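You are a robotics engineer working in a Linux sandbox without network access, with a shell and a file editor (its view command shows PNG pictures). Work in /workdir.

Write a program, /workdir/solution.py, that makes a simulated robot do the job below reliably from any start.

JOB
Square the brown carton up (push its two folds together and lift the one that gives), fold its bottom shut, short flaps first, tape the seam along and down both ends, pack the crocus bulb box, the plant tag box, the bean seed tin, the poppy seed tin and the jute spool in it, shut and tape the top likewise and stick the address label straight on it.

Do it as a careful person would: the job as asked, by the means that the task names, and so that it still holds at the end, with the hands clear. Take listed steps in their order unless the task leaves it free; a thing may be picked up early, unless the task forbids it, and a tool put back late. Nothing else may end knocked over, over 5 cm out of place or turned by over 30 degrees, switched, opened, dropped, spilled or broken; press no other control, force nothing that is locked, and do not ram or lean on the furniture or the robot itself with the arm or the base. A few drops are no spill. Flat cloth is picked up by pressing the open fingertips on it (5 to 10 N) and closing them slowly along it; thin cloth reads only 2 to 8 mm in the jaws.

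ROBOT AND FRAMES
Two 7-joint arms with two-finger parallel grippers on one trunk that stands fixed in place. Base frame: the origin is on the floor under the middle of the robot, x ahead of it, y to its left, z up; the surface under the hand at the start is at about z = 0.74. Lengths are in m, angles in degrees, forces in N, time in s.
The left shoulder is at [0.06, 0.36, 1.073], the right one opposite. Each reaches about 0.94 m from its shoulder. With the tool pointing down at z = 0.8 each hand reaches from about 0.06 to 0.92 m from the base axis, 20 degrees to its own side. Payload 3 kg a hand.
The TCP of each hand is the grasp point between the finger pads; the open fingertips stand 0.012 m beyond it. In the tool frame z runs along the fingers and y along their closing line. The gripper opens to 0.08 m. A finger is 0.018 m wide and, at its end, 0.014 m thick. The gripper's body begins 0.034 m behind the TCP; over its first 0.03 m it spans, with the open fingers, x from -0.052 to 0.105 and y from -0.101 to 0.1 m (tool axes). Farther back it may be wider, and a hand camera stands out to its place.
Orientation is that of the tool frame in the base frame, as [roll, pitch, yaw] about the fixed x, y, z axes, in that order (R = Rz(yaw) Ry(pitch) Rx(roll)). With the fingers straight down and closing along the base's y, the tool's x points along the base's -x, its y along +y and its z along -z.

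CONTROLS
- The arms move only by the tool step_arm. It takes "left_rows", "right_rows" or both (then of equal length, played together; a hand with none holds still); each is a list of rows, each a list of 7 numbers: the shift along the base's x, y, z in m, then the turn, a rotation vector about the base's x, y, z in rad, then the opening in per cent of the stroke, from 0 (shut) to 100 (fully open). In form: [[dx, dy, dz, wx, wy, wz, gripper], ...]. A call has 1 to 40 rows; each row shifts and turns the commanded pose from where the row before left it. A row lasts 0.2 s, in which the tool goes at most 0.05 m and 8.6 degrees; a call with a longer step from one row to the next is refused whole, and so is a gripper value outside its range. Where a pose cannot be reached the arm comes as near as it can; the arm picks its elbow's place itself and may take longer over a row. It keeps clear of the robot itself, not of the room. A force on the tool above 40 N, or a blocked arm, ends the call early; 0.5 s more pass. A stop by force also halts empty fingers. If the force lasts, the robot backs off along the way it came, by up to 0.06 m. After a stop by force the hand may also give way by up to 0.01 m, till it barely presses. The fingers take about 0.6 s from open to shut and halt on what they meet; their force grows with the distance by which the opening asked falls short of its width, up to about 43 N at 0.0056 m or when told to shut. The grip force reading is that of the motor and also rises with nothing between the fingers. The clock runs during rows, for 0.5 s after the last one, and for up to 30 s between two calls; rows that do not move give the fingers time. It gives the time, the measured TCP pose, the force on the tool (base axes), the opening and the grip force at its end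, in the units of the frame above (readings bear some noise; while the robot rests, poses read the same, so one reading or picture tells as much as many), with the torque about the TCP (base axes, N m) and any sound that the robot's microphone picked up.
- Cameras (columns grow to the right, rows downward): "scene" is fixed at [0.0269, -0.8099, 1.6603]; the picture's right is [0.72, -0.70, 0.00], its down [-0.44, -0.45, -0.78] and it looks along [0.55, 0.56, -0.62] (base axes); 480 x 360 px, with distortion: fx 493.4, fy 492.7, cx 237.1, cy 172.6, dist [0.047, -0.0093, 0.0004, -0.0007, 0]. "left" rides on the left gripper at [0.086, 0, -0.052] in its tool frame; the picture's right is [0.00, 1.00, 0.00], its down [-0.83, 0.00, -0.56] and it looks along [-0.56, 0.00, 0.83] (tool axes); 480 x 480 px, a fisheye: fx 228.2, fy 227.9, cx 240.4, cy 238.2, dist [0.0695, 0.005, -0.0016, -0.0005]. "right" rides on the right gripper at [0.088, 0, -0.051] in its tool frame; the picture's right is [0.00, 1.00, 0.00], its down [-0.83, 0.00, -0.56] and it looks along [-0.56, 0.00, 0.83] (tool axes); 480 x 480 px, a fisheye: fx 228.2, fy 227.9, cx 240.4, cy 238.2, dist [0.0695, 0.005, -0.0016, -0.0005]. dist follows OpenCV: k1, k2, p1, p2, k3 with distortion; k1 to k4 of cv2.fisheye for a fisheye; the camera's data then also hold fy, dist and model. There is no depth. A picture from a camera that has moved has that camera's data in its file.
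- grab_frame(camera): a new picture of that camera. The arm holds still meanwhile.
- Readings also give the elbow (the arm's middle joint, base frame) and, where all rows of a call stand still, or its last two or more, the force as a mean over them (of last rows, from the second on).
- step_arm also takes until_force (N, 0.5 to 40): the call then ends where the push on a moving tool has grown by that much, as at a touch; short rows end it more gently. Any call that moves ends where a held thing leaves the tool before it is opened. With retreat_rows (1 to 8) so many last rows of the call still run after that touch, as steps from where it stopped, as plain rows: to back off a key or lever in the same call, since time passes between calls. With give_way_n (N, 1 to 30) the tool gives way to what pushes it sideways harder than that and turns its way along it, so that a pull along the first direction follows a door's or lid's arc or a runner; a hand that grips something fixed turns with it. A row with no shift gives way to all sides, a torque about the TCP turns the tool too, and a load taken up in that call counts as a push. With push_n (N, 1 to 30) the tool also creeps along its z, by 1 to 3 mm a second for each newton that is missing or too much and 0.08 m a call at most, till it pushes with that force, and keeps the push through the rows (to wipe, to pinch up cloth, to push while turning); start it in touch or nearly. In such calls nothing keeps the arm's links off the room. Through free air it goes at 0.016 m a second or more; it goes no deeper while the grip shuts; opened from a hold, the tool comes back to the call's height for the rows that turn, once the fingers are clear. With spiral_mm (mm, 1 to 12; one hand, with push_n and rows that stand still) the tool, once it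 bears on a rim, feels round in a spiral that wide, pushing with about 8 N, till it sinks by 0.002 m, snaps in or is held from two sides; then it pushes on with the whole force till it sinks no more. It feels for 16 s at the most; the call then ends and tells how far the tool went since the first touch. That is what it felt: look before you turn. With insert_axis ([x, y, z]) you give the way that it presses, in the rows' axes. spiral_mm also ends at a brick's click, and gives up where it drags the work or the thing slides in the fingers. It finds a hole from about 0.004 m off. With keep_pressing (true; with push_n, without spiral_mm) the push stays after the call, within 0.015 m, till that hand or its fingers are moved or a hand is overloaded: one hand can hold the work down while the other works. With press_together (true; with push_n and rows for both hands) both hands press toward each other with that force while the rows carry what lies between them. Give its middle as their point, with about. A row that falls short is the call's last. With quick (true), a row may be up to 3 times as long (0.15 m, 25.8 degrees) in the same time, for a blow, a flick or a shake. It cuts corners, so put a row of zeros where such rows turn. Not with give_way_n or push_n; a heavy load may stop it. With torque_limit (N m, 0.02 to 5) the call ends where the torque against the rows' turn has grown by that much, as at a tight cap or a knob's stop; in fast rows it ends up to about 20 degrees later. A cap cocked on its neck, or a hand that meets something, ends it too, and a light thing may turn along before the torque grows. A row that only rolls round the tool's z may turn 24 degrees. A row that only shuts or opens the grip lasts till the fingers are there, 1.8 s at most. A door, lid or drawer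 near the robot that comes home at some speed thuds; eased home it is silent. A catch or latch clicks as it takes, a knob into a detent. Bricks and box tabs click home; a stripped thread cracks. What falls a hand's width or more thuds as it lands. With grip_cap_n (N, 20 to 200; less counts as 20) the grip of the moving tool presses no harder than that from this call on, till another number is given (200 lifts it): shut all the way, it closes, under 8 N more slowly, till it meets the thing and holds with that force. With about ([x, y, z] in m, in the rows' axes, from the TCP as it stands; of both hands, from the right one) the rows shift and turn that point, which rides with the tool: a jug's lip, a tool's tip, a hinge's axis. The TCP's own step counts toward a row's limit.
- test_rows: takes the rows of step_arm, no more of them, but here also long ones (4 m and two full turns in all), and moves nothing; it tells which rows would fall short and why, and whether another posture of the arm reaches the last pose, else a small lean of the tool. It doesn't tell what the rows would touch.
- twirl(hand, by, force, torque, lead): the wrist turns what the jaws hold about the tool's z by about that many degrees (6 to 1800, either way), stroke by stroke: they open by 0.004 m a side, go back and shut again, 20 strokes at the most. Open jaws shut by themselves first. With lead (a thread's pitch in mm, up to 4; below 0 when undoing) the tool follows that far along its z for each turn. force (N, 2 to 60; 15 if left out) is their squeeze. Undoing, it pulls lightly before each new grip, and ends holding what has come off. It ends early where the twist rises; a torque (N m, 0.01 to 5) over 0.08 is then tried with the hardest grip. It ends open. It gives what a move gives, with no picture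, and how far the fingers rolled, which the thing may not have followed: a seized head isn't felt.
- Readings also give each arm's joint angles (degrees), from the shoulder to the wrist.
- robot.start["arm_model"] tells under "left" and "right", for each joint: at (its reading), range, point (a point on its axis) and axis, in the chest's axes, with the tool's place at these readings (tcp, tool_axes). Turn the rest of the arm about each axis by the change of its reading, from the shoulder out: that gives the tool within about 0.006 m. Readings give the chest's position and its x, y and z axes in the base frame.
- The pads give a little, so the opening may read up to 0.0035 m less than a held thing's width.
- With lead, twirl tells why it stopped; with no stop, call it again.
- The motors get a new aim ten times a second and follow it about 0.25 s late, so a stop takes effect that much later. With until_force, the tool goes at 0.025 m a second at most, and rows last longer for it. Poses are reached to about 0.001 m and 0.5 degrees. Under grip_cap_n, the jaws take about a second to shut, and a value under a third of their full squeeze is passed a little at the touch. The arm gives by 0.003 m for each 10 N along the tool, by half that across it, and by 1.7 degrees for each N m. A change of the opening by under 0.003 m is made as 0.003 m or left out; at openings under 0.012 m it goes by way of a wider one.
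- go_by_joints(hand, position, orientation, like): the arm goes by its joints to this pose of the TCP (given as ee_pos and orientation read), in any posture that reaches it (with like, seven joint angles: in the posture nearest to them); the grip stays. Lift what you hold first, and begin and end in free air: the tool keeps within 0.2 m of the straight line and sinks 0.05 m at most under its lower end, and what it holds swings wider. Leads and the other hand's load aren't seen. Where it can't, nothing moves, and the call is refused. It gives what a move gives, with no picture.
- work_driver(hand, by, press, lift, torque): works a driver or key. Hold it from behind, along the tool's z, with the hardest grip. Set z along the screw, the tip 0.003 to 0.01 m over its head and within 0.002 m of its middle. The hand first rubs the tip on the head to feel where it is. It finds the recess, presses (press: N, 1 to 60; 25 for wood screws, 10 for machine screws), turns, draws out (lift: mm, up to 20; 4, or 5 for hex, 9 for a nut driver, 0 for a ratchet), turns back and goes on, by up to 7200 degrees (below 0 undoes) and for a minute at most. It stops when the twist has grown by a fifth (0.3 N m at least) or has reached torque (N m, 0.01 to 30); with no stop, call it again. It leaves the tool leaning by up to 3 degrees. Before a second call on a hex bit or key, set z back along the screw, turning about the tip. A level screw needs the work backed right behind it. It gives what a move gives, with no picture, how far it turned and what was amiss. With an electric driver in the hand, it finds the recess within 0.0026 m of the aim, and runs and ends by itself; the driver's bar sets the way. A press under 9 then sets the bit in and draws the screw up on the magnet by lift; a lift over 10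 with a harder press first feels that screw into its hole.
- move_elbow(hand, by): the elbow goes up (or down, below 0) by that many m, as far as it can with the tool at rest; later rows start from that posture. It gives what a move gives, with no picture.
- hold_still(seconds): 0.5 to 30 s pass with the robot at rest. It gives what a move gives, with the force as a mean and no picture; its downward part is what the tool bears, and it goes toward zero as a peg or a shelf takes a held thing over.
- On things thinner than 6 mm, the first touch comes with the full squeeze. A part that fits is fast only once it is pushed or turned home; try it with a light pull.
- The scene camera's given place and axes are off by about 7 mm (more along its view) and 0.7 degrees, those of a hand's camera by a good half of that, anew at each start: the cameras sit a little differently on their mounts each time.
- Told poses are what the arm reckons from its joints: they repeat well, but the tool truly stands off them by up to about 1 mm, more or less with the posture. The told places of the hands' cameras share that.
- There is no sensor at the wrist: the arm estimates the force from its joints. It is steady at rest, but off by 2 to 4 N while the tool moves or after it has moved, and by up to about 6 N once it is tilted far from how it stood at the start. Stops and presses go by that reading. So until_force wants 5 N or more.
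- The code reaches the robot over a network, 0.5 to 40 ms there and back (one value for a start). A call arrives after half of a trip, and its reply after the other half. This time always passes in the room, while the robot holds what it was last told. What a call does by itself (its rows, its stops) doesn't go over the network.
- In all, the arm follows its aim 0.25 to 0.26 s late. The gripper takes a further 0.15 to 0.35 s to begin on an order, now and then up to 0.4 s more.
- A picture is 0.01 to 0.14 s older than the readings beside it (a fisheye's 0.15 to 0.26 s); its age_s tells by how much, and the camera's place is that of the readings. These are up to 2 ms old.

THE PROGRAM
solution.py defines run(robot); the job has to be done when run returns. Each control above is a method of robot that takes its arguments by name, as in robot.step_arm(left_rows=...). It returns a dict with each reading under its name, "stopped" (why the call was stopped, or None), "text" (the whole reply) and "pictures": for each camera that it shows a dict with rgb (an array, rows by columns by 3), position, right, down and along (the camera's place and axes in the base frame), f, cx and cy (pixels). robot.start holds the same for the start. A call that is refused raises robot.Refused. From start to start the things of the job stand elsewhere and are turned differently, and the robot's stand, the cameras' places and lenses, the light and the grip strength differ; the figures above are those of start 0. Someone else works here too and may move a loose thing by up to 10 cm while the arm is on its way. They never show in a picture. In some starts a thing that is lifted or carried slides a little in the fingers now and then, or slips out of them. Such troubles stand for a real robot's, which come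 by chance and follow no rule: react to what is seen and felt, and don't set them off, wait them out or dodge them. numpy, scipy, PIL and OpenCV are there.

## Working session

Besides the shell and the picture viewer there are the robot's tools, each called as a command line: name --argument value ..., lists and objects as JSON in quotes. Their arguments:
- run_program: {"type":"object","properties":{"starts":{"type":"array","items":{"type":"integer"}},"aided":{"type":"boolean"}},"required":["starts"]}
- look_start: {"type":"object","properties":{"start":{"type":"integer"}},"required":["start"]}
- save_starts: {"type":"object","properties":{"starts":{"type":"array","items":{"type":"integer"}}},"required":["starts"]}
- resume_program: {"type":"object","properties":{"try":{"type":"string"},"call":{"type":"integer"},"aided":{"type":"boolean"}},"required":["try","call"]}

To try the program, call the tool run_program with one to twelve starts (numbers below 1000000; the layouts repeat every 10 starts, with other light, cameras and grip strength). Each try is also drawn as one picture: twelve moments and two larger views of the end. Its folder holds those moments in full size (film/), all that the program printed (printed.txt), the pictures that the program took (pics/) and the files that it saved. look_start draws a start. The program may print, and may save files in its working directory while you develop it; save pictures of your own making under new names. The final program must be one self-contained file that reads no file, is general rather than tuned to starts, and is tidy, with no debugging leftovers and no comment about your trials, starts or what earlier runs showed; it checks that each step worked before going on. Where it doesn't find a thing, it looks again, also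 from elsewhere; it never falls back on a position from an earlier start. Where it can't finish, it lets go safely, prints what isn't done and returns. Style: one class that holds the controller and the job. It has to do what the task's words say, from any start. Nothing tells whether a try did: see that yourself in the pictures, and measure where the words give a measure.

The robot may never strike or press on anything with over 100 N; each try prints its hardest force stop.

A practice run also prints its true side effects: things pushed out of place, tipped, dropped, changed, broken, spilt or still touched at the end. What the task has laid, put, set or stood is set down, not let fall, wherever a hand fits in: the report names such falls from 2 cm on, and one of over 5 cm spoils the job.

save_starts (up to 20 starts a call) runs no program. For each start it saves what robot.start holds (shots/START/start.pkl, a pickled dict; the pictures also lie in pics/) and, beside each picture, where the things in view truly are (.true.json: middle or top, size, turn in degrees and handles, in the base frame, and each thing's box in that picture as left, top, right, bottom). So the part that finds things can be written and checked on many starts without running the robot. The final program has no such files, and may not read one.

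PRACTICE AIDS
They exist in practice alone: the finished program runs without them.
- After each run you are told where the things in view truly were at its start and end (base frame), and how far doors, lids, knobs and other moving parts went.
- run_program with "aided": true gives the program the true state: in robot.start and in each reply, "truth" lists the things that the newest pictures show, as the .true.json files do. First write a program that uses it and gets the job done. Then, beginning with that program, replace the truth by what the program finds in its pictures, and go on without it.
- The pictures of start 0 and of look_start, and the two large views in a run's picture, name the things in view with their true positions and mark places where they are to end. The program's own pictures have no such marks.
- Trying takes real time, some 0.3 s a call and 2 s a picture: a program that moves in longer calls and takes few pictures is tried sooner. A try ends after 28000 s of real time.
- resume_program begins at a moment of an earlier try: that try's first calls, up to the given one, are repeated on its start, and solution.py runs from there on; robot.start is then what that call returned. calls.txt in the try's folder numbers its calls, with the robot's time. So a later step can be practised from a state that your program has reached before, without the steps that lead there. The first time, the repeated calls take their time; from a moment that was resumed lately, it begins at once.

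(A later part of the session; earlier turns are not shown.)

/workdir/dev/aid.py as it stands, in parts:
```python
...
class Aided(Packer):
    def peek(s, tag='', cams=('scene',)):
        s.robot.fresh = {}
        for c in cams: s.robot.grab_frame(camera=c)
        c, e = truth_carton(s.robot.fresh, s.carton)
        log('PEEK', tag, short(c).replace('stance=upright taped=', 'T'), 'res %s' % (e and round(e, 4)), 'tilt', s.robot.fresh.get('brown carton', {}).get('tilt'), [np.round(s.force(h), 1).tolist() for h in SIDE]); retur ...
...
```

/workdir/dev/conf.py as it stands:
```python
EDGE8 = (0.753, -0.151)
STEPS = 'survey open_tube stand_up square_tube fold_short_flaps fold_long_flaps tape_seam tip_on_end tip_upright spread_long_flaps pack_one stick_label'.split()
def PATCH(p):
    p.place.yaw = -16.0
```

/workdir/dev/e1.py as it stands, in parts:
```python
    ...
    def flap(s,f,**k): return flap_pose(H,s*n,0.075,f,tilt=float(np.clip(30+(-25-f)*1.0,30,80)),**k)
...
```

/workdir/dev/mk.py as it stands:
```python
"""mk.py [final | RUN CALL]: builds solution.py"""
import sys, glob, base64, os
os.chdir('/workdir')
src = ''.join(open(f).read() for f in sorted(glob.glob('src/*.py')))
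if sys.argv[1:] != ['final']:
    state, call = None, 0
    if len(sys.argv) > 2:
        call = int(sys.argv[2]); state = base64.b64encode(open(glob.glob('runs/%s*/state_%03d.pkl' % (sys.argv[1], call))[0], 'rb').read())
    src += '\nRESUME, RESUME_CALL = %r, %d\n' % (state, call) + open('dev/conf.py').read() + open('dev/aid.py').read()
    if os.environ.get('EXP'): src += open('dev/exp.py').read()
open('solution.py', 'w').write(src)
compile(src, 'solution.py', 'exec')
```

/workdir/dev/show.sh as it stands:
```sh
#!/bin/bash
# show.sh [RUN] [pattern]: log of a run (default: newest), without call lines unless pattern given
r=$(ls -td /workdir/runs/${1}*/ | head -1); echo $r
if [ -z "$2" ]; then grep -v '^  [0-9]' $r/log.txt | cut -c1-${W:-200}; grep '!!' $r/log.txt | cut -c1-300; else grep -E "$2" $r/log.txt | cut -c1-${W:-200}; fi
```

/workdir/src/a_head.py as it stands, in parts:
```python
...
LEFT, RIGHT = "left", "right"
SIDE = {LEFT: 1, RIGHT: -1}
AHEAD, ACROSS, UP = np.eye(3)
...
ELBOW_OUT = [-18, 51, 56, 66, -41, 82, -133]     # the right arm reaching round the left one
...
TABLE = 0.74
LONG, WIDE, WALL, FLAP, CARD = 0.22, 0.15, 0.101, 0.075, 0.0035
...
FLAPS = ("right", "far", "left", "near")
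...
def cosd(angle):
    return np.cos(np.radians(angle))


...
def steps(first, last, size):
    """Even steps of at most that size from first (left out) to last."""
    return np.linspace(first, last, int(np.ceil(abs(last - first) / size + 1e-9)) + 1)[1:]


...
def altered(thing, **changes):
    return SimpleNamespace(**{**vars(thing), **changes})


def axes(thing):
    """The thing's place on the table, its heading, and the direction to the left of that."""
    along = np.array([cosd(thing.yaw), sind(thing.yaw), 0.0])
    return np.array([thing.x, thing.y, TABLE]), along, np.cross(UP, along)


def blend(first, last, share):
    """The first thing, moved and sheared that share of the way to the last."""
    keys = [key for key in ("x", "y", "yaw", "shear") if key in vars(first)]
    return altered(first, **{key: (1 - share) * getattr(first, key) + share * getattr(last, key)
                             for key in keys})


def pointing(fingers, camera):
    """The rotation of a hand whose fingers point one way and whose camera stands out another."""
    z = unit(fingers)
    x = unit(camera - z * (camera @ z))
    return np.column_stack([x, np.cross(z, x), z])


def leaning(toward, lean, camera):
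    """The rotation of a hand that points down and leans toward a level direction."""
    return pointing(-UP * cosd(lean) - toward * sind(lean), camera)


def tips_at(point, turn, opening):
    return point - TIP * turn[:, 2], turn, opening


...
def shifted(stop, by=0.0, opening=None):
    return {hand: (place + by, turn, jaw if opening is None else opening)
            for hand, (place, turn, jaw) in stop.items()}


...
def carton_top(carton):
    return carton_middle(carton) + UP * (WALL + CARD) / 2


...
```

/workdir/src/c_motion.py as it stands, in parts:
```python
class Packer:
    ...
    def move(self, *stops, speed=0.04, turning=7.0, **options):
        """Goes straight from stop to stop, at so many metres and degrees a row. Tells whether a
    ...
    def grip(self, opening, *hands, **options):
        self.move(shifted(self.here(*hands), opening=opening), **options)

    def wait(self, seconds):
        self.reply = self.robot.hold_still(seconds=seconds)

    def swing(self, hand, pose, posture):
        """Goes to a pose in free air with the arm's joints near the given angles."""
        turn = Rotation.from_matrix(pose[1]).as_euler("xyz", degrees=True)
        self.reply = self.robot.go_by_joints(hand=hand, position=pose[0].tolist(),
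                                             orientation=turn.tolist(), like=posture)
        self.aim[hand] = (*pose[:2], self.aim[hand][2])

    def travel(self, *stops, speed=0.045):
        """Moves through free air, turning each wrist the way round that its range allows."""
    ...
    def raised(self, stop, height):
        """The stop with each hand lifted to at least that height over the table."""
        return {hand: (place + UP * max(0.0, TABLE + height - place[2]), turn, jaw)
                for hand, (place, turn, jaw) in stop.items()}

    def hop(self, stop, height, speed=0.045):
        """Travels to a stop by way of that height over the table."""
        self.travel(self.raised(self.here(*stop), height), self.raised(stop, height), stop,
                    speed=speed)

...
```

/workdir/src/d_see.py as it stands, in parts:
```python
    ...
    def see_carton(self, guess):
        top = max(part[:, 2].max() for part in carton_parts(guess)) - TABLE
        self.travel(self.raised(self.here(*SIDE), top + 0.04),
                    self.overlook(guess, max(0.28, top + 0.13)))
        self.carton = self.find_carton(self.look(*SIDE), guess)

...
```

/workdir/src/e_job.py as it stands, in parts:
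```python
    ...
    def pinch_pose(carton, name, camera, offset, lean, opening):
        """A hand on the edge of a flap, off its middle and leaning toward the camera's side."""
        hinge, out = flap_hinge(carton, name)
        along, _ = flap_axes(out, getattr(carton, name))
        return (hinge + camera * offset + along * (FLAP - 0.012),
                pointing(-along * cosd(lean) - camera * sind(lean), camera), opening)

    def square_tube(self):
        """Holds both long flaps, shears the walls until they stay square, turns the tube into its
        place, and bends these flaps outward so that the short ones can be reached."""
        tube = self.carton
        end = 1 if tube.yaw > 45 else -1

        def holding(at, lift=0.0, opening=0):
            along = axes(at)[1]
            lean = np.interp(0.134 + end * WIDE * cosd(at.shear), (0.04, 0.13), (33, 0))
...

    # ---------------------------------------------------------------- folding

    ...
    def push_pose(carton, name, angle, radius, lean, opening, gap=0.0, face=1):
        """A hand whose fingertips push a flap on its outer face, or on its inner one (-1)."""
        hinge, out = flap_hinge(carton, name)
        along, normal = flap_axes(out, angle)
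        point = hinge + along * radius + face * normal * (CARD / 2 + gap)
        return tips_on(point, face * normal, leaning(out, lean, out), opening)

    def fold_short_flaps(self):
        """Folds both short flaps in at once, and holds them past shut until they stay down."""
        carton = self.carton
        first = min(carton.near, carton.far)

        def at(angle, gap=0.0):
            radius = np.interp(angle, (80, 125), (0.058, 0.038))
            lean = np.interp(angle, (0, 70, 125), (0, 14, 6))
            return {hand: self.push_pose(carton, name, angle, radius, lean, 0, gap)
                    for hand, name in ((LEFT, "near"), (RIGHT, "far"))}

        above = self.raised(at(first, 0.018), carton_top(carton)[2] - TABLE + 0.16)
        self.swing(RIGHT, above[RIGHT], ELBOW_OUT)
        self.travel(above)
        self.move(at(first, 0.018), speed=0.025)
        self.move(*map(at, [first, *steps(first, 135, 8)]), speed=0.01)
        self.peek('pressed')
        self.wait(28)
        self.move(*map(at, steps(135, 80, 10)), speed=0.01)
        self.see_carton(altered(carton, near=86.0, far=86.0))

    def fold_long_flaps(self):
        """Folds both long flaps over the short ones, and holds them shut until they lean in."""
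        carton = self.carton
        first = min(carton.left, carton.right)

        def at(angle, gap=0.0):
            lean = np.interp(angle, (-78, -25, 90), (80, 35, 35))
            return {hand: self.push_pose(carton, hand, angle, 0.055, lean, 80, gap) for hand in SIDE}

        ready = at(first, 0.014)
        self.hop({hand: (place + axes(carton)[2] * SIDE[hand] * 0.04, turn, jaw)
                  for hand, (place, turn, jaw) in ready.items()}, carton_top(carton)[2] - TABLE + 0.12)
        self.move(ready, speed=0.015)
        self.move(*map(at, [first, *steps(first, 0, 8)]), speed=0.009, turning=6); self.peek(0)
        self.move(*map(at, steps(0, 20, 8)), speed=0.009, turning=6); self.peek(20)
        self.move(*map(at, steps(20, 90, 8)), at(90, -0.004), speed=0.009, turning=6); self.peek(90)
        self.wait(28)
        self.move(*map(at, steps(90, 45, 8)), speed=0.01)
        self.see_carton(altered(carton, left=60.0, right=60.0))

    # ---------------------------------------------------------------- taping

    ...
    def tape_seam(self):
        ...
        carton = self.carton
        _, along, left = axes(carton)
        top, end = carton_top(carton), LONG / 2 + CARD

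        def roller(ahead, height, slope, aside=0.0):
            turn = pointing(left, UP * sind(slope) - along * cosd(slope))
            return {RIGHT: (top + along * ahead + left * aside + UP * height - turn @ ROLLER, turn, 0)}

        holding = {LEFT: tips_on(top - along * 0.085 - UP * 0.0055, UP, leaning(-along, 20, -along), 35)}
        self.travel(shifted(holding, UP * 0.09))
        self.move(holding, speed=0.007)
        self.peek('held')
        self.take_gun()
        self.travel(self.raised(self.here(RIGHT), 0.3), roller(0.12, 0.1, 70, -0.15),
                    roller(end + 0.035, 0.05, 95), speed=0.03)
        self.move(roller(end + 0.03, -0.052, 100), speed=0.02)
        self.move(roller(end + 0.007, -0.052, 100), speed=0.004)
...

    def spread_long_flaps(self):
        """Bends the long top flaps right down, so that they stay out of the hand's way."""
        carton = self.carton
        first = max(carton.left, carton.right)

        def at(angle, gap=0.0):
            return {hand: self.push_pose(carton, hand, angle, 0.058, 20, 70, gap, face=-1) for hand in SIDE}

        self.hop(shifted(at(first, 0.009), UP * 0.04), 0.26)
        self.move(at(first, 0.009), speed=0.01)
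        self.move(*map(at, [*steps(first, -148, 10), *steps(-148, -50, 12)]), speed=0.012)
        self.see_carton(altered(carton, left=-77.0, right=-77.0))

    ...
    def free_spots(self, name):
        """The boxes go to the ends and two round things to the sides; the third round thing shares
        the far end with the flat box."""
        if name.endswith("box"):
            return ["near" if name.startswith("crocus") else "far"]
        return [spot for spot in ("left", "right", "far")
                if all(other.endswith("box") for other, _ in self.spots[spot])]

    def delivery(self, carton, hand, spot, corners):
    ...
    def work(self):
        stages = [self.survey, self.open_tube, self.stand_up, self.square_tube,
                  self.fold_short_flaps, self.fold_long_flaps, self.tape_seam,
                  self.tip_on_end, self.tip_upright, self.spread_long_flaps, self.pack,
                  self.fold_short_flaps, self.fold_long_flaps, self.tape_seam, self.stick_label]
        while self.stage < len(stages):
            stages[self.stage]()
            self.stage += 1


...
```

```bash
cd /workdir; dev/show.sh 053; dev/show.sh 053 '^  [0-9]' | tail -22; ls runs/053_start6 runs/053_start6/pics runs/053_start6/film; cat dev/vis.py
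```

```text
/workdir/runs/053_start6/
STEP square_tube call 25
SEE x=0.6415 y=-0.1411 yaw=-16.1 shear=90.6 stance=upright taped=False right=-33.9 far=0.0 left=-33.4 near=-0.0 res 0.0019  off 1.5 -1.1 -0.1
STEP fold_short_flaps call 40
PEEK pressed x=0.6425 y=-0.1406 yaw=-15.8 shear=90.0 TFalse right=-33.9 far=127.7 left=-40.0 near=129.2 res 0.0013 tilt 90 [[2.2, -0.4, 6.5], [-6.8, 3.6, 7.1]]
SEE x=0.6416 y=-0.1415 yaw=-15.9 shear=89.8 stance=upright taped=False right=-33.9 far=77.2 left=-33.4 near=78.3 res 0.0019  off 0.1 -0.4 0.2
STEP fold_long_flaps call 50
PEEK 0 x=0.6454 y=-0.1431 yaw=-15.9 shear=87.4 TFalse right=-24.6 far=77.1 left=-26.1 near=78.1 res 0.0613 tilt 90 [[1.0, 4.4, 0.7], [-2.0, -0.9, -0.9]]
EXC   File "solution.py", line 1064, in g
    try: return f(s, *a, **k)
                ~^^^^^^^^^^^^
  File "solution.py", line 614, in fold_long_flaps
    self.move(*map(at, steps(0, 20, 8)), speed=0.009, turning=6); self.peek(20)
    ~~~~~~~~~^^^^^^^^^^^^^^^^^^^^^^^^^^^^^^^^^^^^^^^^^^^^^^^^^^^
  File "solution.py", line 305, in move
    raise RuntimeError(f"a move ended early ({stopped or 'out of reach'})")
RuntimeError: a move ended early (stopped in row 3 (left hand): the force on the tool passed its limit at 44 N (the readings are from after the stop); the commanded pose is now the measured one)

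END 58
  55 fold_long_flaps:614 t167 l [676,-51,980] F[2,5,1] w63.7 j[-3,43,40,86,11,52,-85] | r [620,-227,980] F[0,-1,-1] w64.2 j[-71,42,81,130,-17,30,-59] !! ['stopped in row 3 (left hand): the force on the tool passed its limit at 44 N (the readings are from after the stop); the commanded pose is now th
  28 square_tube:555 t58 l [561,-209,978] F[0,-1,1] w3.2 j[36,47,20,65,-15,71,-26] | r [715,-419,979] F[0,3,2] w3.2 j[11,26,-18,98,9,59,-110] 
  29 square_tube:556 t63 l [579,-307,980] F[-2,1,2] w3.2 j[31,53,30,69,-8,35,-32] | r [695,-321,982] F[2,0,0] w3.2 j[-63,60,78,100,-29,66,-81] 
  30 square_tube:557 t89  
  31 square_tube:558 t91 l [551,-263,981] F[-1,1,2] w3.2 j[42,56,20,47,-16,76,-24] | r [724,-368,982] F[0,1,0] w3.2 j[-53,47,67,95,-45,70,-74] 
  32 square_tube:559 t97 l [726,-86,981] F[1,1,6] w3.2 j[18,55,32,55,-31,70,-150] | r [556,-196,981] F[0,-2,7] w3.2 j[-55,9,74,129,-12,49,43] 
  33 square_tube:561 t100 l [742,-33,947] F[1,3,6] w3.2 j[-21,73,66,79,0,42,-182] | r [541,-249,948] F[0,0,6] w3.2 j[-89,63,82,149,0,16,1] 
  34 square_tube:562 t105  
  35 square_tube:563 t107 l [736,-52,968] F[2,2,4] w3.2 j[-8,57,52,76,-12,46,-165] | r [546,-230,969] F[1,1,3] w3.2 j[-86,33,93,145,1,24,19] 
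  36 square_tube:564 t109 l [736,-52,966] F[-1,0,1] w32.2 j[-8,58,52,76,-11,47,-166] | r [546,-231,969] F[1,1,0] w32.2 j[-86,33,93,145,1,24,19] 
  37 square_tube:565 t110 l [736,-29,998] F[-1,-1,1] w32.2 j[-12,54,54,78,-10,49,-166] | r [540,-252,1000] F[0,3,0] w32.2 j[-97,34,102,146,-1,29,20] 
  38 see_carton:378 t114 l [641,-22,1117] F[-2,-1,1] w80.0 j[12,28,29,76,-12,78,-50] | r [642,-259,1118] F[-1,2,2] w80.0 j[-63,33,88,103,-34,78,-57] 
  41 fold_short_flaps:591 t117 r [777,-180,1078] F[-1,0,1] w80.0 j[-15,48,53,61,-37,86,-135] 
  42 fold_short_flaps:592 t120 l [506,-104,1077] F[0,-1,1] w0.0 j[26,17,23,97,-8,66,36] | r [776,-180,1078] F[0,2,0] w0.0 j[-15,48,53,61,-37,86,-136] 
  43 fold_short_flaps:593 t121 l [506,-104,982] F[0,-1,2] w0.0 j[26,22,22,104,-11,54,37] | r [776,-179,983] F[0,1,1] w0.0 j[-18,51,50,71,-38,75,-133] 
  44 fold_short_flaps:594 t126 l [567,-120,907] F[2,0,6] w0.0 j[29,35,17,97,-19,43,40] | r [716,-161,906] F[-7,4,7] w0.0 j[-30,61,66,85,-51,74,-122] 
  46 fold_short_flaps:596 t154  
  47 fold_short_flaps:597 t156 l [587,-126,936] F[0,0,0] w0.0 j[30,33,15,97,-22,40,42] | r [696,-158,936] F[0,1,1] w0.0 j[-30,60,68,84,-45,82,-124] 
  48 see_carton:378 t159 l [642,-22,1110] F[0,-1,1] w79.6 j[11,29,29,77,-12,77,-50] | r [642,-261,1110] F[0,2,0] w80.0 j[-61,25,82,104,-26,74,-62] 
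  51 fold_long_flaps:610 t162 l [690,26,957] F[0,-1,2] w63.7 j[-15,45,44,90,18,53,-98] | r [592,-310,957] F[0,2,0] w63.9 j[-87,52,82,136,-18,30,-70] 
  52 fold_long_flaps:612 t163 l [679,-12,957] F[-1,2,0] w63.7 j[-12,46,44,90,18,50,-96] | r [604,-272,957] F[0,3,0] w63.9 j[-80,51,81,135,-18,27,-67] 
  53 fold_long_flaps:613 t165 l [668,-53,981] F[1,4,1] w63.7 j[-4,43,41,87,12,51,-86] | r [616,-231,980] F[-2,-1,-1] w63.9 j[-73,42,82,132,-17,30,-59] 
  55 fold_long_flaps:614 t167 l [676,-51,980] F[2,5,1] w63.7 j[-3,43,40,86,11,52,-85] | r [620,-227,980] F[0,-1,-1] w64.2 j[-71,42,81,130,-17,30,-59] !! ['stopped in row 3 (left hand): the force on th
runs/053_start6:
calls.txt
film
film.png
log.txt
pics
printed.txt
see_040_carton.pkl
see_050_carton.pkl
solution.py
state_025.pkl
state_040.pkl
state_050.pkl

runs/053_start6/film:
00_53s.png
01_63s.png
02_89s.png
03_97s.png
04_105s.png
05_114s.png
06_126s.png
07_154s.png
08_163s.png
09_165s.png
10_167s.png
11_167s.png

runs/053_start6/pics:
038_right.json
038_right.png
057_left.json
057_left.png
058_right.json
058_right.png
064_scene.json
064_scene.png
069_left.json
069_left.png
070_right.json
070_right.png
075_scene.json
075_scene.png
077_scene.json
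077_scene.png
078_left.json
078_left.png
079_right.json
079_right.png
import numpy as np, cv2, json, sys, glob, os
def load(path):
    d=json.load(open(path[:-4]+'.json')); d={k:(np.array(v) if isinstance(v,list) else v) for k,v in d.items()}
    d['rgb']=cv2.imread(path)[:,:,::-1].copy(); return d
def proj(c,P):
    P=np.asarray(P,float); Q=P-c['position']
    x,y,z=Q@c['right'],Q@c['down'],Q@c['along']
    k=c['dist']
    if c['model']=='fisheye':
        r=np.hypot(x,y); t=np.arctan2(r,z); t2=t*t
        s=t*(1+t2*(k[0]+t2*(k[1]+t2*(k[2]+t2*k[3]))))/np.maximum(r,1e-12)
        u,v=x*s,y*s
    else:
        a,b=x/z,y/z; r2=a*a+b*b; f=1+r2*(k[0]+r2*(k[1]+r2*k[4]))
        u=a*f+2*k[2]*a*b+k[3]*(r2+2*a*a); v=b*f+k[2]*(r2+2*b*b)+2*k[3]*a*b
    return np.stack([c['f']*u+c['cx'],c['fy']*v+c['cy']],-1)
def ray(c,uv):
    uv=np.asarray(uv,float); a=(uv[...,0]-c['cx'])/c['f']; b=(uv[...,1]-c['cy'])/c['fy']; k=c['dist']
    if c['model']=='fisheye':
        d=np.hypot(a,b); t=d.copy()
        for _ in range(20):
            t2=t*t; t=d/(1+t2*(k[0]+t2*(k[1]+t2*(k[2]+t2*k[3]))))
        s=np.sin(t)/np.maximum(d,1e-12); x,y,z=a*s,b*s,np.cos(t)
    else:
        x,y=a.copy(),b.copy()
        for _ in range(20):
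            r2=x*x+y*y; f=1+r2*(k[0]+r2*(k[1]+r2*k[4]))
            x,y=(a-2*k[2]*x*y-k[3]*(r2+2*x*x))/f,(b-k[2]*(r2+2*y*y)-2*k[3]*x*y)/f
        z=np.ones_like(x)
    return x[...,None]*c['right']+y[...,None]*c['down']+z[...,None]*c['along']
def onz(c,uv,z):
    d=ray(c,uv); return c['position']+d*((z-c['position'][2])/d[...,2])[...,None]
def ortho(c,o,ex,ey,w,h,res):
    X,Y=np.meshgrid((np.arange(round(w/res))+.5)*res-w/2,(np.arange(round(h/res))+.5)*res-h/2)
    P=np.array(o)+X[...,None]*np.array(ex,float)+Y[...,None]*np.array(ey,float)
    uv=proj(c,P).astype(np.float32)
    return cv2.remap(c['rgb'],uv[...,0],uv[...,1],cv2.INTER_CUBIC)
def save(n,im,s=1):
    if s!=1: im=cv2.resize(im,None,fx=s,fy=s,interpolation=cv2.INTER_CUBIC if s>1 else cv2.INTER_AREA)
    cv2.imwrite('/workdir/v/'+n+'.png',np.ascontiguousarray(im[:,:,::-1]))
def montage(ims,cols):
    H=max(i.shape[0] for i in ims); W=max(i.shape[1] for i in ims)
    rows=(len(ims)+cols-1)//cols; m=np.zeros((rows*H,cols*W,3),np.uint8)
    for k,i in enumerate(ims):
        m[k//cols*H:k//cols*H+i.shape[0],k%cols*W:k%cols*W+i.shape[1]]=i
    return m
def grid(im,x0,y0,res,step):
    im=im.copy();H,W=im.shape[:2]
    for x in np.arange(-1.5,1.5,step):
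        u=int((x-x0)/res+W/2)
        if 0<=u<W: im[::3,u]=(0,255,255); cv2.putText(im,'%d'%round(x*1000),(u+2,12),0,0.45,(255,255,0),1)
    for y in np.arange(-1.5,1.5,step):
        v=int(-(y-y0)/res+H/2)
        if 0<=v<H: im[v,::3]=(0,255,255); cv2.putText(im,'%d'%round(y*1000),(2,v-2),0,0.45,(255,255,0),1)
    return im
if __name__=='__main__':
    # vis.py run cols scale [filter...]
    run=sorted(glob.glob('/workdir/runs/%s*'%sys.argv[1]))[-1] if sys.argv[1]!='last' else sorted(glob.glob('/workdir/runs/*'),key=os.path.getmtime)[-1]
    fs=[f for f in sorted(glob.glob(run+'/pics/*.png')) if not os.path.basename(f).startswith('000')]
    if len(sys.argv)>4: fs=eval('fs[%s]'%sys.argv[4])
    ims=[]
    for f in fs:
        im=cv2.imread(f)[:,:,::-1].copy(); cv2.putText(im,os.path.basename(f)[:-4],(4,14),0,0.5,(255,255,0),1); ims.append(im)
    print(run,[os.path.basename(f)[:-4] for f in fs])
    save('m',montage(ims,int(sys.argv[2])),float(sys.argv[3]))
```

```bash
cd /workdir; python3 dev/vis.py 053 4 0.9 '3:'
```

```text
/workdir/runs/053_start6 ['064_scene', '069_left', '070_right', '075_scene', '077_scene', '078_left', '079_right']
```

View /workdir/v/m.png

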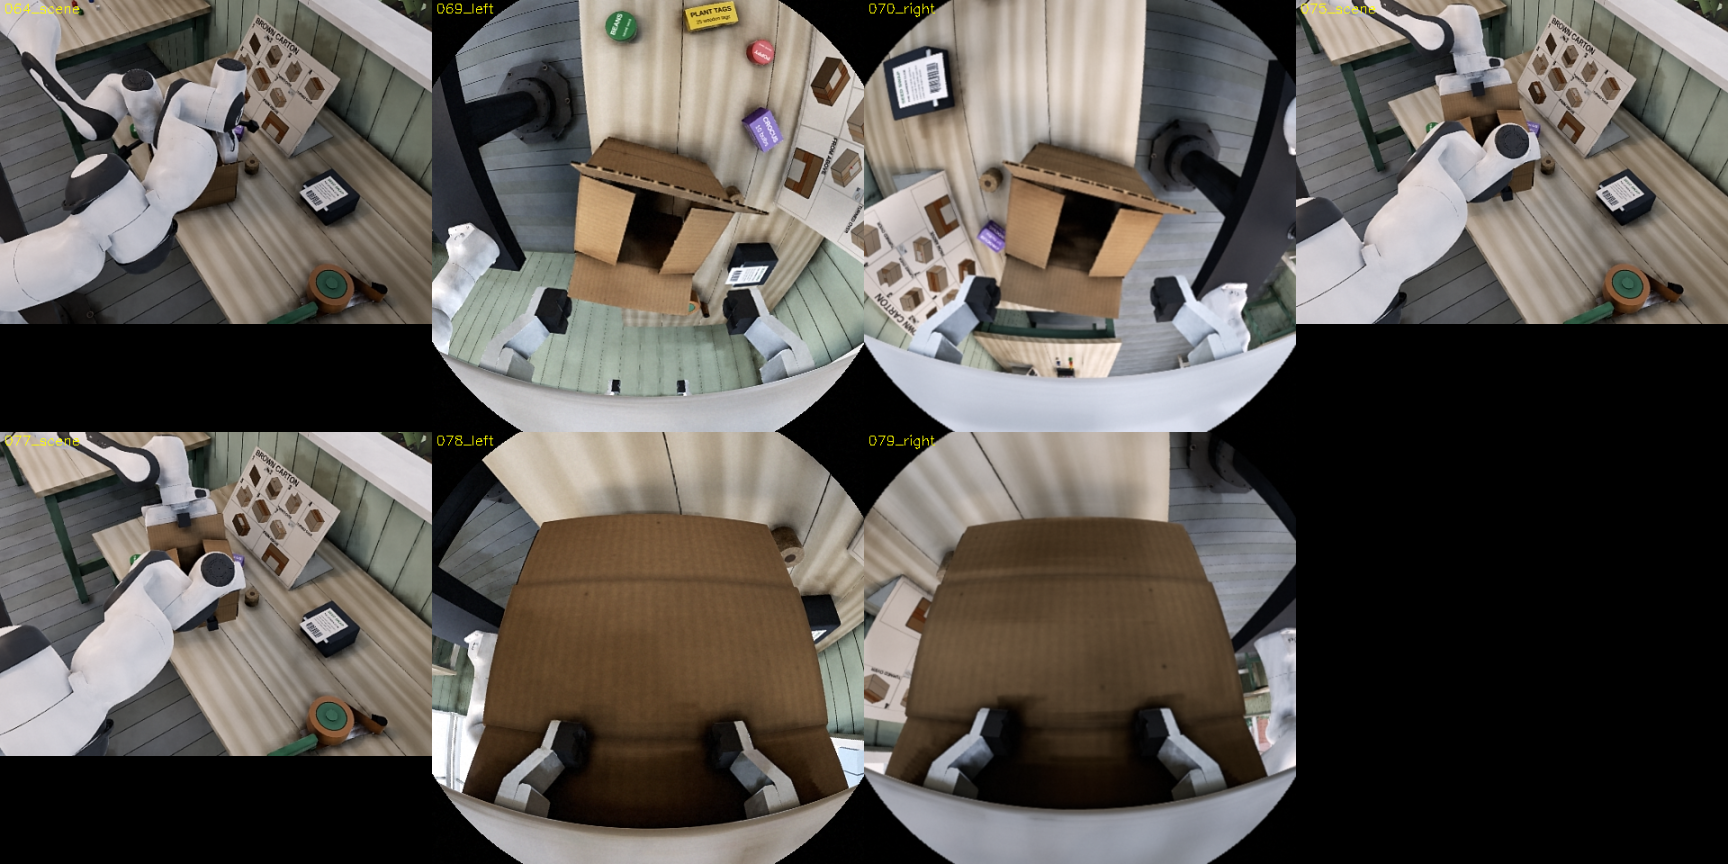

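```bash
cd /workdir
awk '/^def run/,0' runs/026_start6/solution.py; cat runs/026_start6/log.txt | cut -c1-260 | tail -40; awk '/^def run/,0' runs/027_start6/solution.py
```

```text
def run(robot):
    b=X(robot); Z=0.74
    M,u,n,th=b.tube(); O=A(M[0],M[1],0.917)
    def flap(s,f,off=0,dz=0,r=0.06,tilt=30,g=70):
        w=s*n; d=up*cosd(f)-w*sind(f); nn=w*cosd(f)+up*sind(f)
        R=frame(-up*cosd(tilt)-w*sind(tilt),x=w)
        c=O+dz*up+0.075*w+r*d+nn*(0.0035+off)
        return (c-R@A(0,0,0.012)+nn*(0.009*abs(R[:,0]@nn)),R,g)
    def hold(dz):
        R=frame(-up,x=n)
        return (O+0.055*n+dz*up-R@A(0,0,0.012),R,100)
    b.go((A(0.55,0.05,1.08),DOWN),(A(0.68,-0.35,1.08),None))
    b.go(hold(0.1),flap(-1,-33,0.02,0.08)); b.go(hold(0.045),flap(-1,-33,0.02),v=0.02)
    b.go(left=hold(0.02),v=0.008); b.state()
    b.go(left=hold(-0.004),v=0.008); b.state()
    for f0,f1 in((-33,0),(0,25),(25,50)):
        b.go(right=[flap(-1,x) for x in np.linspace(f0,f1,4)],v=0.008); b.state()
    b.go(left=hold(0.1),v=0.02); b.state()
    b.go(right=[flap(-1,x) for x in np.linspace(50,90,5)]+[flap(-1,90,-0.005)],v=0.008); b.state()
    b.go(left=[flap(1,-33,0.02,0.08),flap(1,-33,0.02)])
    b.go(left=[flap(1,x) for x in np.linspace(-33,45,7)],v=0.008); b.state()
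    b.go(left=[flap(1,x,r=0.06) for x in np.linspace(45,90,5)]+[flap(1,90,-0.005)],v=0.008); b.state(); b.state(L)
  S: bb=-33 bw=91 fb=-33 lb=59 lt=0 lw=88 rb=59 rw=88 [('brown ', [0.636, -0.244, 0.866], -16.0, 90)]
  tube M [ 0.6585 -0.1706  0.866 ] yaw -16.0 th 88.9 sg 1.0 fresh
l t 153.3 [0.5497 0.05   1.0805] e [-0.3 -0.   0.5] 0.2 F [-2.0, 0.1, 0.0] w 0.0 [9, 5, 24, 111, -2, 64, 34]
r t 153.3 [ 0.6795 -0.3499  1.0803] e [-0.5  0.1  0.3] 0.0 F [-0.6, 2.1, 0.4] w 0.0 [-40, 28, 50, 88, -16, 85, -152]
l t 157.1 [ 0.673  -0.118   1.0303] e [-0.7 -0.3  1.3] 0.2 F [0.4, -1.6, 3.0] w 0.08 [23, 55, 33, 46, -26, 85, -60]
r t 157.1 [ 0.619  -0.3071  1.0401] e [-0.7 -1.   0.1] 0.4 F [0.3, 2.2, 1.8] w 0.0559 [-50, 2, 48, 125, 36, 51, -97]
l t 158.4 [ 0.6733 -0.1175  0.975 ] e [-0.4  0.2  1. ] 0.3 F [-1.4, -1.3, 1.5] w 0.08 [21, 55, 32, 54, -27, 77, -58]
r t 158.4 [ 0.6182 -0.306   0.9599] e [-1.5  0.1 -0.1] 0.2 F [0.2, 1.9, 0.9] w 0.0559 [-49, 13, 50, 129, 31, 39, -98]
l t 159.7 [ 0.6734 -0.1177  0.95  ] e [-0.3  0.   1. ] 0.3 F [-1.5, -1.3, 3.5] w 0.0798 [21, 56, 32, 56, -27, 74, -58]
  S: bb=-33 bw=91 fb=-33 ft=0 lb=72 lw=88 rb=72 rw=88 [('brown ', [0.635, -0.243, 0.866], -16.0, 90)]
l t 160.9 [ 0.6734 -0.1183  0.9264] e [-0.3 -0.6  1.4] 0.3 F [-1.3, -0.4, 4.6] w 0.0798 [21, 57, 31, 57, -28, 72, -57]
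  S: bb=-33 bw=91 fb=-33 lb=90 lw=88 rb=90 rt=0 rw=88 [('brown ', [0.635, -0.243, 0.866], -16.0, 90)]
r t 163.3 [ 0.6327 -0.2606  0.9869] e [-0.4 -1.3 -0.5] 0.3 F [-0.7, -1.5, 1.7] w 0.0559 [-44, 13, 50, 126, 29, 39, -91]
  S: bb=-33 bw=91 fb=-3 lb=91 lw=88 rb=90 rt=0 rw=88 [('brown ', [0.635, -0.243, 0.869], -16.0, 91)]
r t 165.2 [ 0.64   -0.2327  0.9854] e [-1.  -1.1 -0. ] 0.3 F [-1.2, -0.8, 2.0] w 0.0559 [-41, 15, 50, 124, 27, 37, -87]
  S: bb=-33 bw=91 fb=23 lb=90 lw=88 rb=90 rt=0 rw=88 [('brown ', [0.635, -0.243, 0.868], -16.0, 90)]
r t 167.2 [ 0.6476 -0.2096  0.971 ] e [-0.4 -2.2  1.2] 0.3 F [-1.4, -3.0, 2.8] w 0.0559 [-37, 19, 49, 123, 24, 34, -84]
  S: bb=-33 bw=91 fb=45 lb=90 lw=88 rb=90 rt=0 rw=88 [('brown ', [0.637, -0.24, 0.867], -16.0, 90)]
l t 169.0 [ 0.6726 -0.1176  1.0291] e [-1.1  0.1  0.1] 0.3 F [-0.5, -1.5, 1.4] w 0.08 [24, 54, 31, 46, -25, 84, -60]
  S: bb=-33 bw=91 fb=44 ft=0 lb=87 lw=88 rb=85 rw=88 [('brown ', [0.637, -0.238, 0.866], -16.0, 90)]
r t 171.5 [ 0.6526 -0.1912  0.9337] e [-0.2 -0.4  3.3] 0.2 F [-0.1, 1.2, 9.6] w 0.0559 [-32, 24, 46, 122, 20, 28, -82]
  S: bb=-33 bw=91 fb=90 ft=0 lb=89 lw=88 rb=89 rw=88 [('brown ', [0.637, -0.238, 0.866], -16.0, 90)]
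l t 173.5 [ 0.6963 -0.0355  0.9609] e [-1.1 -0.4  0.9] 0.2 F [-1.0, 0.3, 1.9] w 0.0559 [-7, 51, 48, 80, -7, 55, -77]
l t 177.0 [ 0.6703 -0.1282  0.9749] e [-0.   1.3  1. ] 0.2 F [1.3, 3.7, 1.2] w 0.0559 [4, 54, 46, 72, -8, 55, -70]
  S: bb=46 bw=91 fb=90 ft=1 lb=89 lw=88 rb=89 rw=88 [('brown ', [0.636, -0.24, 0.866], -16.0, 90)]
l t 179.6 [ 0.6644 -0.15    0.9354] e [0.1 0.4 5. ] 0.2 F [-1.7, 4.7, 7.7] w 0.0559 [7, 58, 44, 70, -9, 52, -70]
  S: bb=88 bw=91 fb=90 ft=2 lb=90 lw=88 rb=90 rw=88 [('brown ', [0.636, -0.24, 0.866], -16.0, 90)]
  S: bb=88 bt=1 bw=91 fb=90 ft=2 lb=90 lw=88 rb=90 rw=88 [('brown ', [0.636, -0.24, 0.866], -16.0, 90)]
def run(robot):
    b=X(robot); Z=0.74
    b.go((b.cmd[L][0]+A(0,0.02,0.04),None),(b.cmd[R_][0]+A(0,-0.02,0.04),None),v=0.01)
    b.go((b.cmd[L][0]+A(0,0.06,0.06),None),(b.cmd[R_][0]+A(0,-0.06,0.06),None),v=0.02)
    b.go((A(0.55,0.1,1.05),DOWN),(A(0.6,-0.55,1.0),DOWN))
    M,u,n,th=b.tube(); O=A(M[0],M[1],0.9205)
    b.pic(R_); g=b.T['green tape gun']; print(g)
    Q=Rz(g['yaw']); Rg=Q@DOWN; p=A(*g['handles'][0])+Q@A(0.052,0,0.002)
    b.move(R_,p+up*0.08,Rg,60); b.move(R_,p,Rg,60,v=0.02); b.move(R_,p,Rg,0)
    b.move(R_,p+up*0.05,Rg,0,v=0.015); b.move(R_,p+up*0.3,Rg)
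    b.go(right=gunpose(O+0.1*u-0.15*n+0.1*up,70,u))
    def hold(dz,g):
        R=frame(-up*cosd(20)+u*sind(20),x=-u); return (O-0.085*u+dz*up-R@A(0,0,0.012)+up*0.003,R,g)
    b.go(left=hold(0.08,70)); b.state(L)
    b.go(left=[hold(0.035,70)],v=0.02); b.go(left=[hold(0.015,60),hold(-0.006,55)],v=0.008); b.state(L); b.state()
```

```bash
cd /workdir; python3 - <<'E'
import re
p='src/e_job.py'; s=open(p).read()
a=s.index('    def fold_short_flaps(self):'); b=s.index('    # ---------------------------------------------------------------- taping')
new='''    def fold_short_flaps(self):
        """Folds both short flaps in at once, and holds them past shut so that they stay low."""
        carton = self.carton
        first = min(carton.near, carton.far)

        def at(angle, gap=0.0):
            radius = np.interp(angle, (80, 125), (0.058, 0.040))
            lean = np.interp(angle, (0, 70, 125), (0, 14, 6))
            return {hand: self.push_pose(carton, name, angle, radius, lean, 0, gap)
                    for hand, name in ((LEFT, "near"), (RIGHT, "far"))}

        above = self.raised(at(first, 0.018), carton_top(carton)[2] - TABLE + 0.16)
        self.swing(RIGHT, above[RIGHT], ELBOW_OUT)
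        self.travel(above)
        self.move(at(first, 0.018), speed=0.025)
        self.move(*map(at, [first, *steps(first, 127, 8)]), speed=0.01)
        self.wait(10)
        self.move(*map(at, steps(127, 60, 10)), speed=0.01)
        self.see_carton(altered(carton, near=68.0, far=68.0))

    def fold_long_flaps(self):
        """The left hand keeps the short flaps down until the right flap lies over them; then it
        folds the left flap. Both are held shut for a while, so that they stay leaning in."""
        carton = self.carton
        _, _, left = axes(carton)
        top = carton_top(carton)

        def pushing(hand, angle, gap=0.0):
            lean = np.interp(angle, (-60, -30), (55, 32))
            return {hand: self.push_pose(carton, hand, angle, 0.06, lean, 70, gap)}

        def folding(hand, first, last):
            return [pushing(hand, angle) for angle in [first, *steps(first, last, 8)]]

        def keeping(height):
            return {LEFT: tips_at(top + left * 0.055 + UP * height, pointing(-UP, left), 100)}

        ready = pushing(RIGHT, carton.right, 0.018)
        self.travel({**keeping(0.1), **shifted(ready, UP * 0.1 - left * 0.02)})
        self.move({**keeping(0.04), **ready}, speed=0.02)
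        self.move(keeping(-0.018), speed=0.008)
        self.peek('kept')
        self.move(*folding(RIGHT, carton.right, 0), speed=0.008)
        self.peek(0)
        self.move(*folding(RIGHT, 0, 48), speed=0.008)
        self.peek(48)
        self.move(keeping(0.1), speed=0.02)
        self.move(*folding(RIGHT, 48, 90), pushing(RIGHT, 90, -0.005), speed=0.008)
        ready = pushing(LEFT, carton.left, 0.018)
        self.travel(shifted(ready, UP * 0.09 + left * 0.02), ready, speed=0.025)
        self.move(*folding(LEFT, carton.left, 90), pushing(LEFT, 90, -0.005), speed=0.008)
        self.peek(90)
        self.wait(28)
        self.move(*({**pushing(LEFT, angle), **pushing(RIGHT, angle)} for angle in steps(90, 45, 8)),
                  speed=0.01)
        self.see_carton(altered(carton, left=56.0, right=56.0, near=88.0, far=88.0))

'''
s=s[:a]+new+s[b:]
# shared pinch on both long flaps
a=s.index('    def square_tube(self):'); b=s.index('    # ---------------------------------------------------------------- folding')
new='''    def on_long_flaps(self, carton, lift=0.0, opening=0, end=1):
        """Each hand on one long flap, at opposite ends so that the hands pass each other."""
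        along = axes(carton)[1]
        lean = np.interp(0.134 + end * WIDE * cosd(carton.shear), (0.04, 0.13), (33, 0))
        leans = dict.fromkeys(SIDE, lean)
        if end > 0 and carton.shear <= 90:
            leans[LEFT] = np.interp(carton.yaw, (0, 70), (-10, 0))
        return shifted({hand: self.pinch_pose(carton, hand, along * side * end, 0.067, leans[hand], opening)
                        for hand, side in SIDE.items()}, UP * lift)

    def drawn_back(self, stop, by):
        return {hand: (place - turn[:, 2] * by, turn, jaw) for hand, (place, turn, jaw) in stop.items()}

    def bend_long_flaps(self, carton, far, rest):
        """Bends the pinched long flaps to one angle, and lets them go where they will stay."""
        def bending(first, last):
            return [self.on_long_flaps(blend(first, last, share)) for share in
                    steps(0, 1, 5 / max(5, abs(last.left - first.left)))]

        bent, resting = (altered(carton, left=angle, right=angle) for angle in (far, rest))
        self.move(*bending(carton, bent), speed=0.012, turning=5)
        self.wait(5)
        self.move(*bending(bent, resting), speed=0.012, turning=5)
        self.grip(40, LEFT, RIGHT)
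        self.move(self.drawn_back(self.aim, 0.04), speed=0.02)
        self.see_carton(resting)

    def square_tube(self):
        """Holds both long flaps, shears the walls until they stay square, turns the tube into its
        place, and bends these flaps outward so that the short ones can be reached."""
        tube = self.carton
        end = 1 if tube.yaw > 45 else -1
        square = altered(tube, shear=90.0, left=0.0, right=0.0)
        placed = altered(square, **vars(self.place))

        def sheared(first, last):
            return [self.on_long_flaps(altered(square, shear=angle), 0.003, end=end)
                    for angle in steps(first, last, 6)]

        self.hop(self.on_long_flaps(tube, 0.05, 35, end), 0.33)
        self.move(self.on_long_flaps(tube, 0, 35, end), speed=0.015)
        self.grip(0, LEFT, RIGHT)
        self.move(*sheared(tube.shear, 134), speed=0.012)
        self.wait(25)
        self.move(*sheared(134, 90), speed=0.012)
        self.move(*(self.on_long_flaps(blend(square, placed, share), 0.003) for share in steps(0, 1, 0.06)),
                  self.on_long_flaps(placed), speed=0.02)
        self.bend_long_flaps(placed, -62.0, -34.0)

    def raise_long_flaps(self):
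        """Brings the long top flaps back up from where they were bent for packing."""
        carton = self.carton
        taking = self.on_long_flaps(carton, 0, 50)
        self.hop(self.drawn_back(taking, 0.04), 0.26)
        self.move(taking, speed=0.012)
        self.grip(0, LEFT, RIGHT, grip_cap_n=200)
        self.bend_long_flaps(carton, 0.0, -33.0)

'''
s=s[:a]+new+s[b:]
s=s.replace('''self.spread_long_flaps, self.pack,
                  self.fold_short''','''self.spread_long_flaps, self.pack,
                  self.raise_long_flaps, self.fold_short''')
s=s.replace("leaning(-along, 20, -along), 35)}","leaning(-along, 20, -along), 48)}")
s=s.replace('''        """The boxes go to the ends and two round things to the sides; the third round thing shares
        the far end with the flat box."""
        if name.endswith("box"):
            return ["near" if name.startswith("crocus") else "far"]
        return [spot for spot in ("left", "right", "far")
                if all(other.endswith("box") for other, _ in self.spots[spot])]
''','''        """The boxes go to the ends and the round things to the sides, the last one on top."""
        if name.endswith("box"):
            return [spot for spot in ("near", "far") if not self.spots[spot]]
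        empty = [spot for spot in SIDE if not self.spots[spot]]
        return empty or sorted(SIDE, key=lambda spot: self.spots[spot][0][1])
''')
s=s.replace("steps(first, -148, 10), *steps(-148, -50, 12)","steps(first, -138, 10), *steps(-138, -50, 12)").replace("left=-77.0, right=-77.0","left=-71.0, right=-71.0")
open(p,'w').write(s)
p='src/a_head.py'; s=open(p).read()
s=s.replace('''for key in ("x", "y", "yaw", "shear") if key in vars(first)]''','''for key in ("x", "y", "yaw", "shear", *FLAPS) if key in vars(first)]''').replace("moved and sheared that share","moved and bent that share")
open(p,'w').write(s)
E
sed -i 's/ spread_long_flaps / spread_long_flaps raise_long_flaps /' dev/conf.py; python3 dev/mk.py 053 40
```

```text
(no output)
```

resume_program --try "053_start6" --call 40 --aided true

```text
start 6: the program ran to its end; ended at 167 s after 24 calls; force stops 1, the hardest at 42 N; side effects: seed carton back bottom is still touched; seed carton front bottom is still touched; picture: runs/054_start6/film.png
truly, at the start (base frame, m): brown carton middle [0.626, -0.173, 0.742], turned -84.0 degrees; crocus bulb box middle [0.869, -0.008, 0.76], turned -49.0 degrees; brown carton inside top [0.582, -0.178, 0.818], turned -84.0 degrees; plant tag box middle [0.745, 0.189, 0.752], turned 18.0 degrees; bean seed tin middle [0.597, 0.163, 0.756], turned 68.0 degrees; poppy seed tin middle [0.841, 0.138, 0.754], turned 164.0 degrees; jute spool middle [0.836, -0.171, 0.76], turned 46.0 degrees; address label middle [0.922, -0.396, 0.815], turned -90.0 degrees; brown carton back bottom flap middle [0.554, -0.332, 0.751], turned to 0.0 degrees (shut 90.0, open 0.0); brown carton front bottom flap middle [0.538, -0.183, 0.742], turned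 to 0.0 degrees (shut 90.0, open 0.0); brown carton left bottom flap middle [0.538, -0.147, 0.748], turned to 0.0 degrees (shut 90.0, open 0.0); brown carton back wall middle [0.642, -0.322, 0.751], turned to 178.0 degrees (shut 90.0, open 0.0); brown carton left top flap middle [0.707, -0.129, 0.748], turned to 0.0 degrees (shut 90.0, open 0.0); brown carton left wall middle [0.622, -0.138, 0.748], turned to 2.0 degrees (shut 90.0, open 0.0); brown carton right wall middle [0.646, -0.357, 0.744], turned to 2.0 degrees (shut 90.0, open 0.0); brown carton front top flap middle [0.714, -0.163, 0.742], turned to 0.0 degrees (shut 90.0, open 0.0)
truly, at the end (base frame, m): brown carton middle [0.68, -0.011, 0.867], turned 164.0 degrees; crocus bulb box middle [0.869, -0.008, 0.76], turned -49.0 degrees; brown carton inside top [0.659, -0.085, 0.911], turned 164.0 degrees; bean seed tin middle [0.597, 0.163, 0.756], turned 68.0 degrees; jute spool middle [0.836, -0.171, 0.76], turned 46.0 degrees; address label middle [0.922, -0.396, 0.815], turned -90.0 degrees; brown carton back bottom flap middle [0.638, -0.155, 0.955], turned to 6.1 degrees (shut 90.0, open 0.0); brown carton back wall middle [0.637, -0.159, 0.866], turned to 90.1 degrees (shut 90.0, open 0.0); brown carton left bottom flap middle [0.731, -0.106, 0.924], turned to 73.3 degrees (shut 90.0, open 0.0); brown carton right bottom flap middle [0.587, -0.064, 0.925], turned to 73.1 degrees (shut 90.0, open 0.0); brown carton front bottom flap middle [0.679, -0.017, 0.955], turned to 9.5 degrees (shut 90.0, open 0.0); brown carton left wall middle [0.766, -0.116, 0.867], turned to 89.9 degrees (shut 90.0, open 0.0); brown carton right wall middle [0.551, -0.054, 0.867], turned to 89.9 degrees (shut 90.0,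 open 0.0); brown carton back top flap middle [0.638, -0.156, 0.778], turned to 4.1 degrees (shut 90.0, open 0.0); brown carton left top flap middle [0.766, -0.116, 0.782], turned to 0.0 degrees (shut 90.0, open 0.0); brown carton right top flap middle [0.552, -0.053, 0.782], turned to 0.0 degrees (shut 90.0, open 0.0)
truly, parts that move: brown carton back bottom flap turns from 90 (shut) to 0 (open) degrees: 0 at the start, -61.5 to 35.5 on the way, 6.1 at the end; brown carton front bottom flap turns from 90 (shut) to 0 (open) degrees: 0 at the start, -60.6 to 9.5 on the way, 9.5 at the end; brown carton left bottom flap turns from 90 (shut) to 0 (open) degrees: 0 at the start, 0 to 122.2 on the way, 73.3 at the end; brown carton back wall turns from 90 (shut) to 0 (open) degrees: 178 at the start, 46.8 to 178 on the way, 90.1 at the end; brown carton left top flap turns from 90 (shut) to 0 (open) degrees: 0 at the start, 0 to 0 on the way, 0 at the end; brown carton left wall turns from 90 (shut) to 0 (open) degrees: 2 at the start, 2 to 133.2 on the way, 89.9 at the end; brown carton right wall turns from 90 (shut) to 0 (open) degrees: 2 at the start, 2 to 133.2 on the way, 89.9 at the end; brown carton front top flap turns from 90 (shut) to 0 (open) degrees: 0 at the start, -1.5 to 4.9 on the way, -0.4 at the end
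```

```bash
cd /workdir; dev/show.sh
```

```text
/workdir/runs/054_start6/
STEP fold_short_flaps call 40
SEE x=0.6418 y=-0.1420 yaw=-16.0 shear=90.0 stance=upright taped=False right=-33.9 far=73.1 left=-33.4 near=73.2 res 0.0019  off 0.2 -0.9 0.1
STEP fold_long_flaps call 49
PEEK kept x=0.6418 y=-0.1420 yaw=-16.1 shear=90.0 TFalse right=-33.9 far=104.5 left=-33.4 near=104.5 res 0.0019 tilt 90 [[1.4, -0.7, 3.4], [-0.7, 1.0, 0.2]]
PEEK 0 x=0.6433 y=-0.1349 yaw=-15.9 shear=89.8 TFalse right=-13.5 far=107.0 left=-33.3 near=106.4 res 0.0115 tilt 86 [[0.2, 2.3, 2.0], [-1.0, 0.0, 0.2]]
PEEK 48 x=0.6460 y=-0.1253 yaw=-16.0 shear=89.5 TFalse right=35.5 far=106.4 left=-28.4 near=105.8 res 0.0115 tilt 86 [[0.3, 4.0, 3.5], [-2.1, -3.0, 3.7]]
EXC   File "solution.py", line 1097, in g
    try: return f(s, *a, **k)
                ~^^^^^^^^^^^^
  File "solution.py", line 647, in fold_long_flaps
    self.move(*folding(LEFT, carton.left, 90), pushing(LEFT, 90, -0.005), speed=0.008)
    ~~~~~~~~~^^^^^^^^^^^^^^^^^^^^^^^^^^^^^^^^^^^^^^^^^^^^^^^^^^^^^^^^^^^^^^^^^^^^^^^^^
  File "solution.py", line 305, in move
    raise RuntimeError(f"a move ended early ({stopped or 'out of reach'})")
RuntimeError: a move ended early (stopped in row 32 (left hand): the force on the tool passed its limit at 42 N (the readings are from after the stop); the commanded pose is now the measured one)

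END 64
  61 fold_long_flaps:647 t167 l [659,-108,951] F[4,6,5] w55.7 j[6,47,37,82,1,48,-74] !! ['stopped in row 32 (left hand): the force on the tool passed its limit at 42 N (the readings are from after the stop); the commanded pose is now the measured one']
```

```bash
cd /workdir; dev/show.sh 054 '^  [0-9]' | tail -14
```

```text
  43 fold_short_flaps:611 t121 l [506,-104,982] F[0,-1,3] w0.0 j[26,22,22,104,-11,54,37] | r [776,-180,983] F[0,1,1] w0.0 j[-18,51,50,71,-39,75,-133] 
  44 fold_short_flaps:612 t126 l [572,-120,909] F[5,-1,5] w0.0 j[29,35,17,97,-19,44,40] | r [712,-161,909] F[-7,3,5] w0.0 j[-32,64,70,86,-56,77,-120] 
  45 fold_short_flaps:613 t136  
  46 fold_short_flaps:614 t139 l [578,-123,958] F[0,-2,1] w0.0 j[30,30,16,98,-21,42,42] | r [705,-160,957] F[0,2,1] w0.0 j[-30,62,72,80,-49,86,-123] 
  47 see_carton:378 t142 l [642,-22,1109] F[0,1,0] w79.6 j[11,28,29,77,-12,77,-51] | r [641,-261,1109] F[0,2,3] w80.0 j[-63,32,87,104,-34,77,-58] 
  50 fold_long_flaps:635 t144 l [657,-90,1030] F[-3,1,2] w79.6 j[18,43,29,66,-18,75,-61] | r [597,-297,1061] F[1,2,0] w55.9 j[-90,53,98,130,-27,47,-52] 
  51 fold_long_flaps:636 t146 l [658,-90,970] F[-1,-1,-1] w79.6 j[17,46,30,71,-21,68,-59] | r [602,-278,960] F[0,1,0] w55.9 j[-81,53,83,133,-33,34,-53] 
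  52 fold_long_flaps:637 t148 l [657,-90,912] F[1,-1,3] w79.6 j[17,49,29,74,-23,62,-58] 
  54 fold_long_flaps:639 t150 r [616,-232,986] F[-1,0,0] w55.9 j[-74,48,84,129,-31,36,-48] 
  56 fold_long_flaps:641 t153 r [630,-183,970] F[-2,-3,4] w55.9 j[-63,47,78,126,-32,32,-44] 
  58 fold_long_flaps:643 t155 l [657,-90,1029] F[-1,0,1] w79.6 j[18,43,30,66,-20,75,-60] 
  59 fold_long_flaps:644 t157 r [635,-164,928] F[0,3,2] w55.9 j[-55,49,70,125,-34,26,-43] 
  60 fold_long_flaps:646 t160 l [680,-8,960] F[-2,-1,3] w55.7 j[-10,44,44,90,9,50,-88] 
  61 fold_long_flaps:647 t167 l [659,-108,951] F[4,6,5] w55.7 j[6,47,37,82,1,48,-74] !! ['stopped in row 32 (left hand): the force on the tool passed its limit at 42 N (the readings are from after the
```

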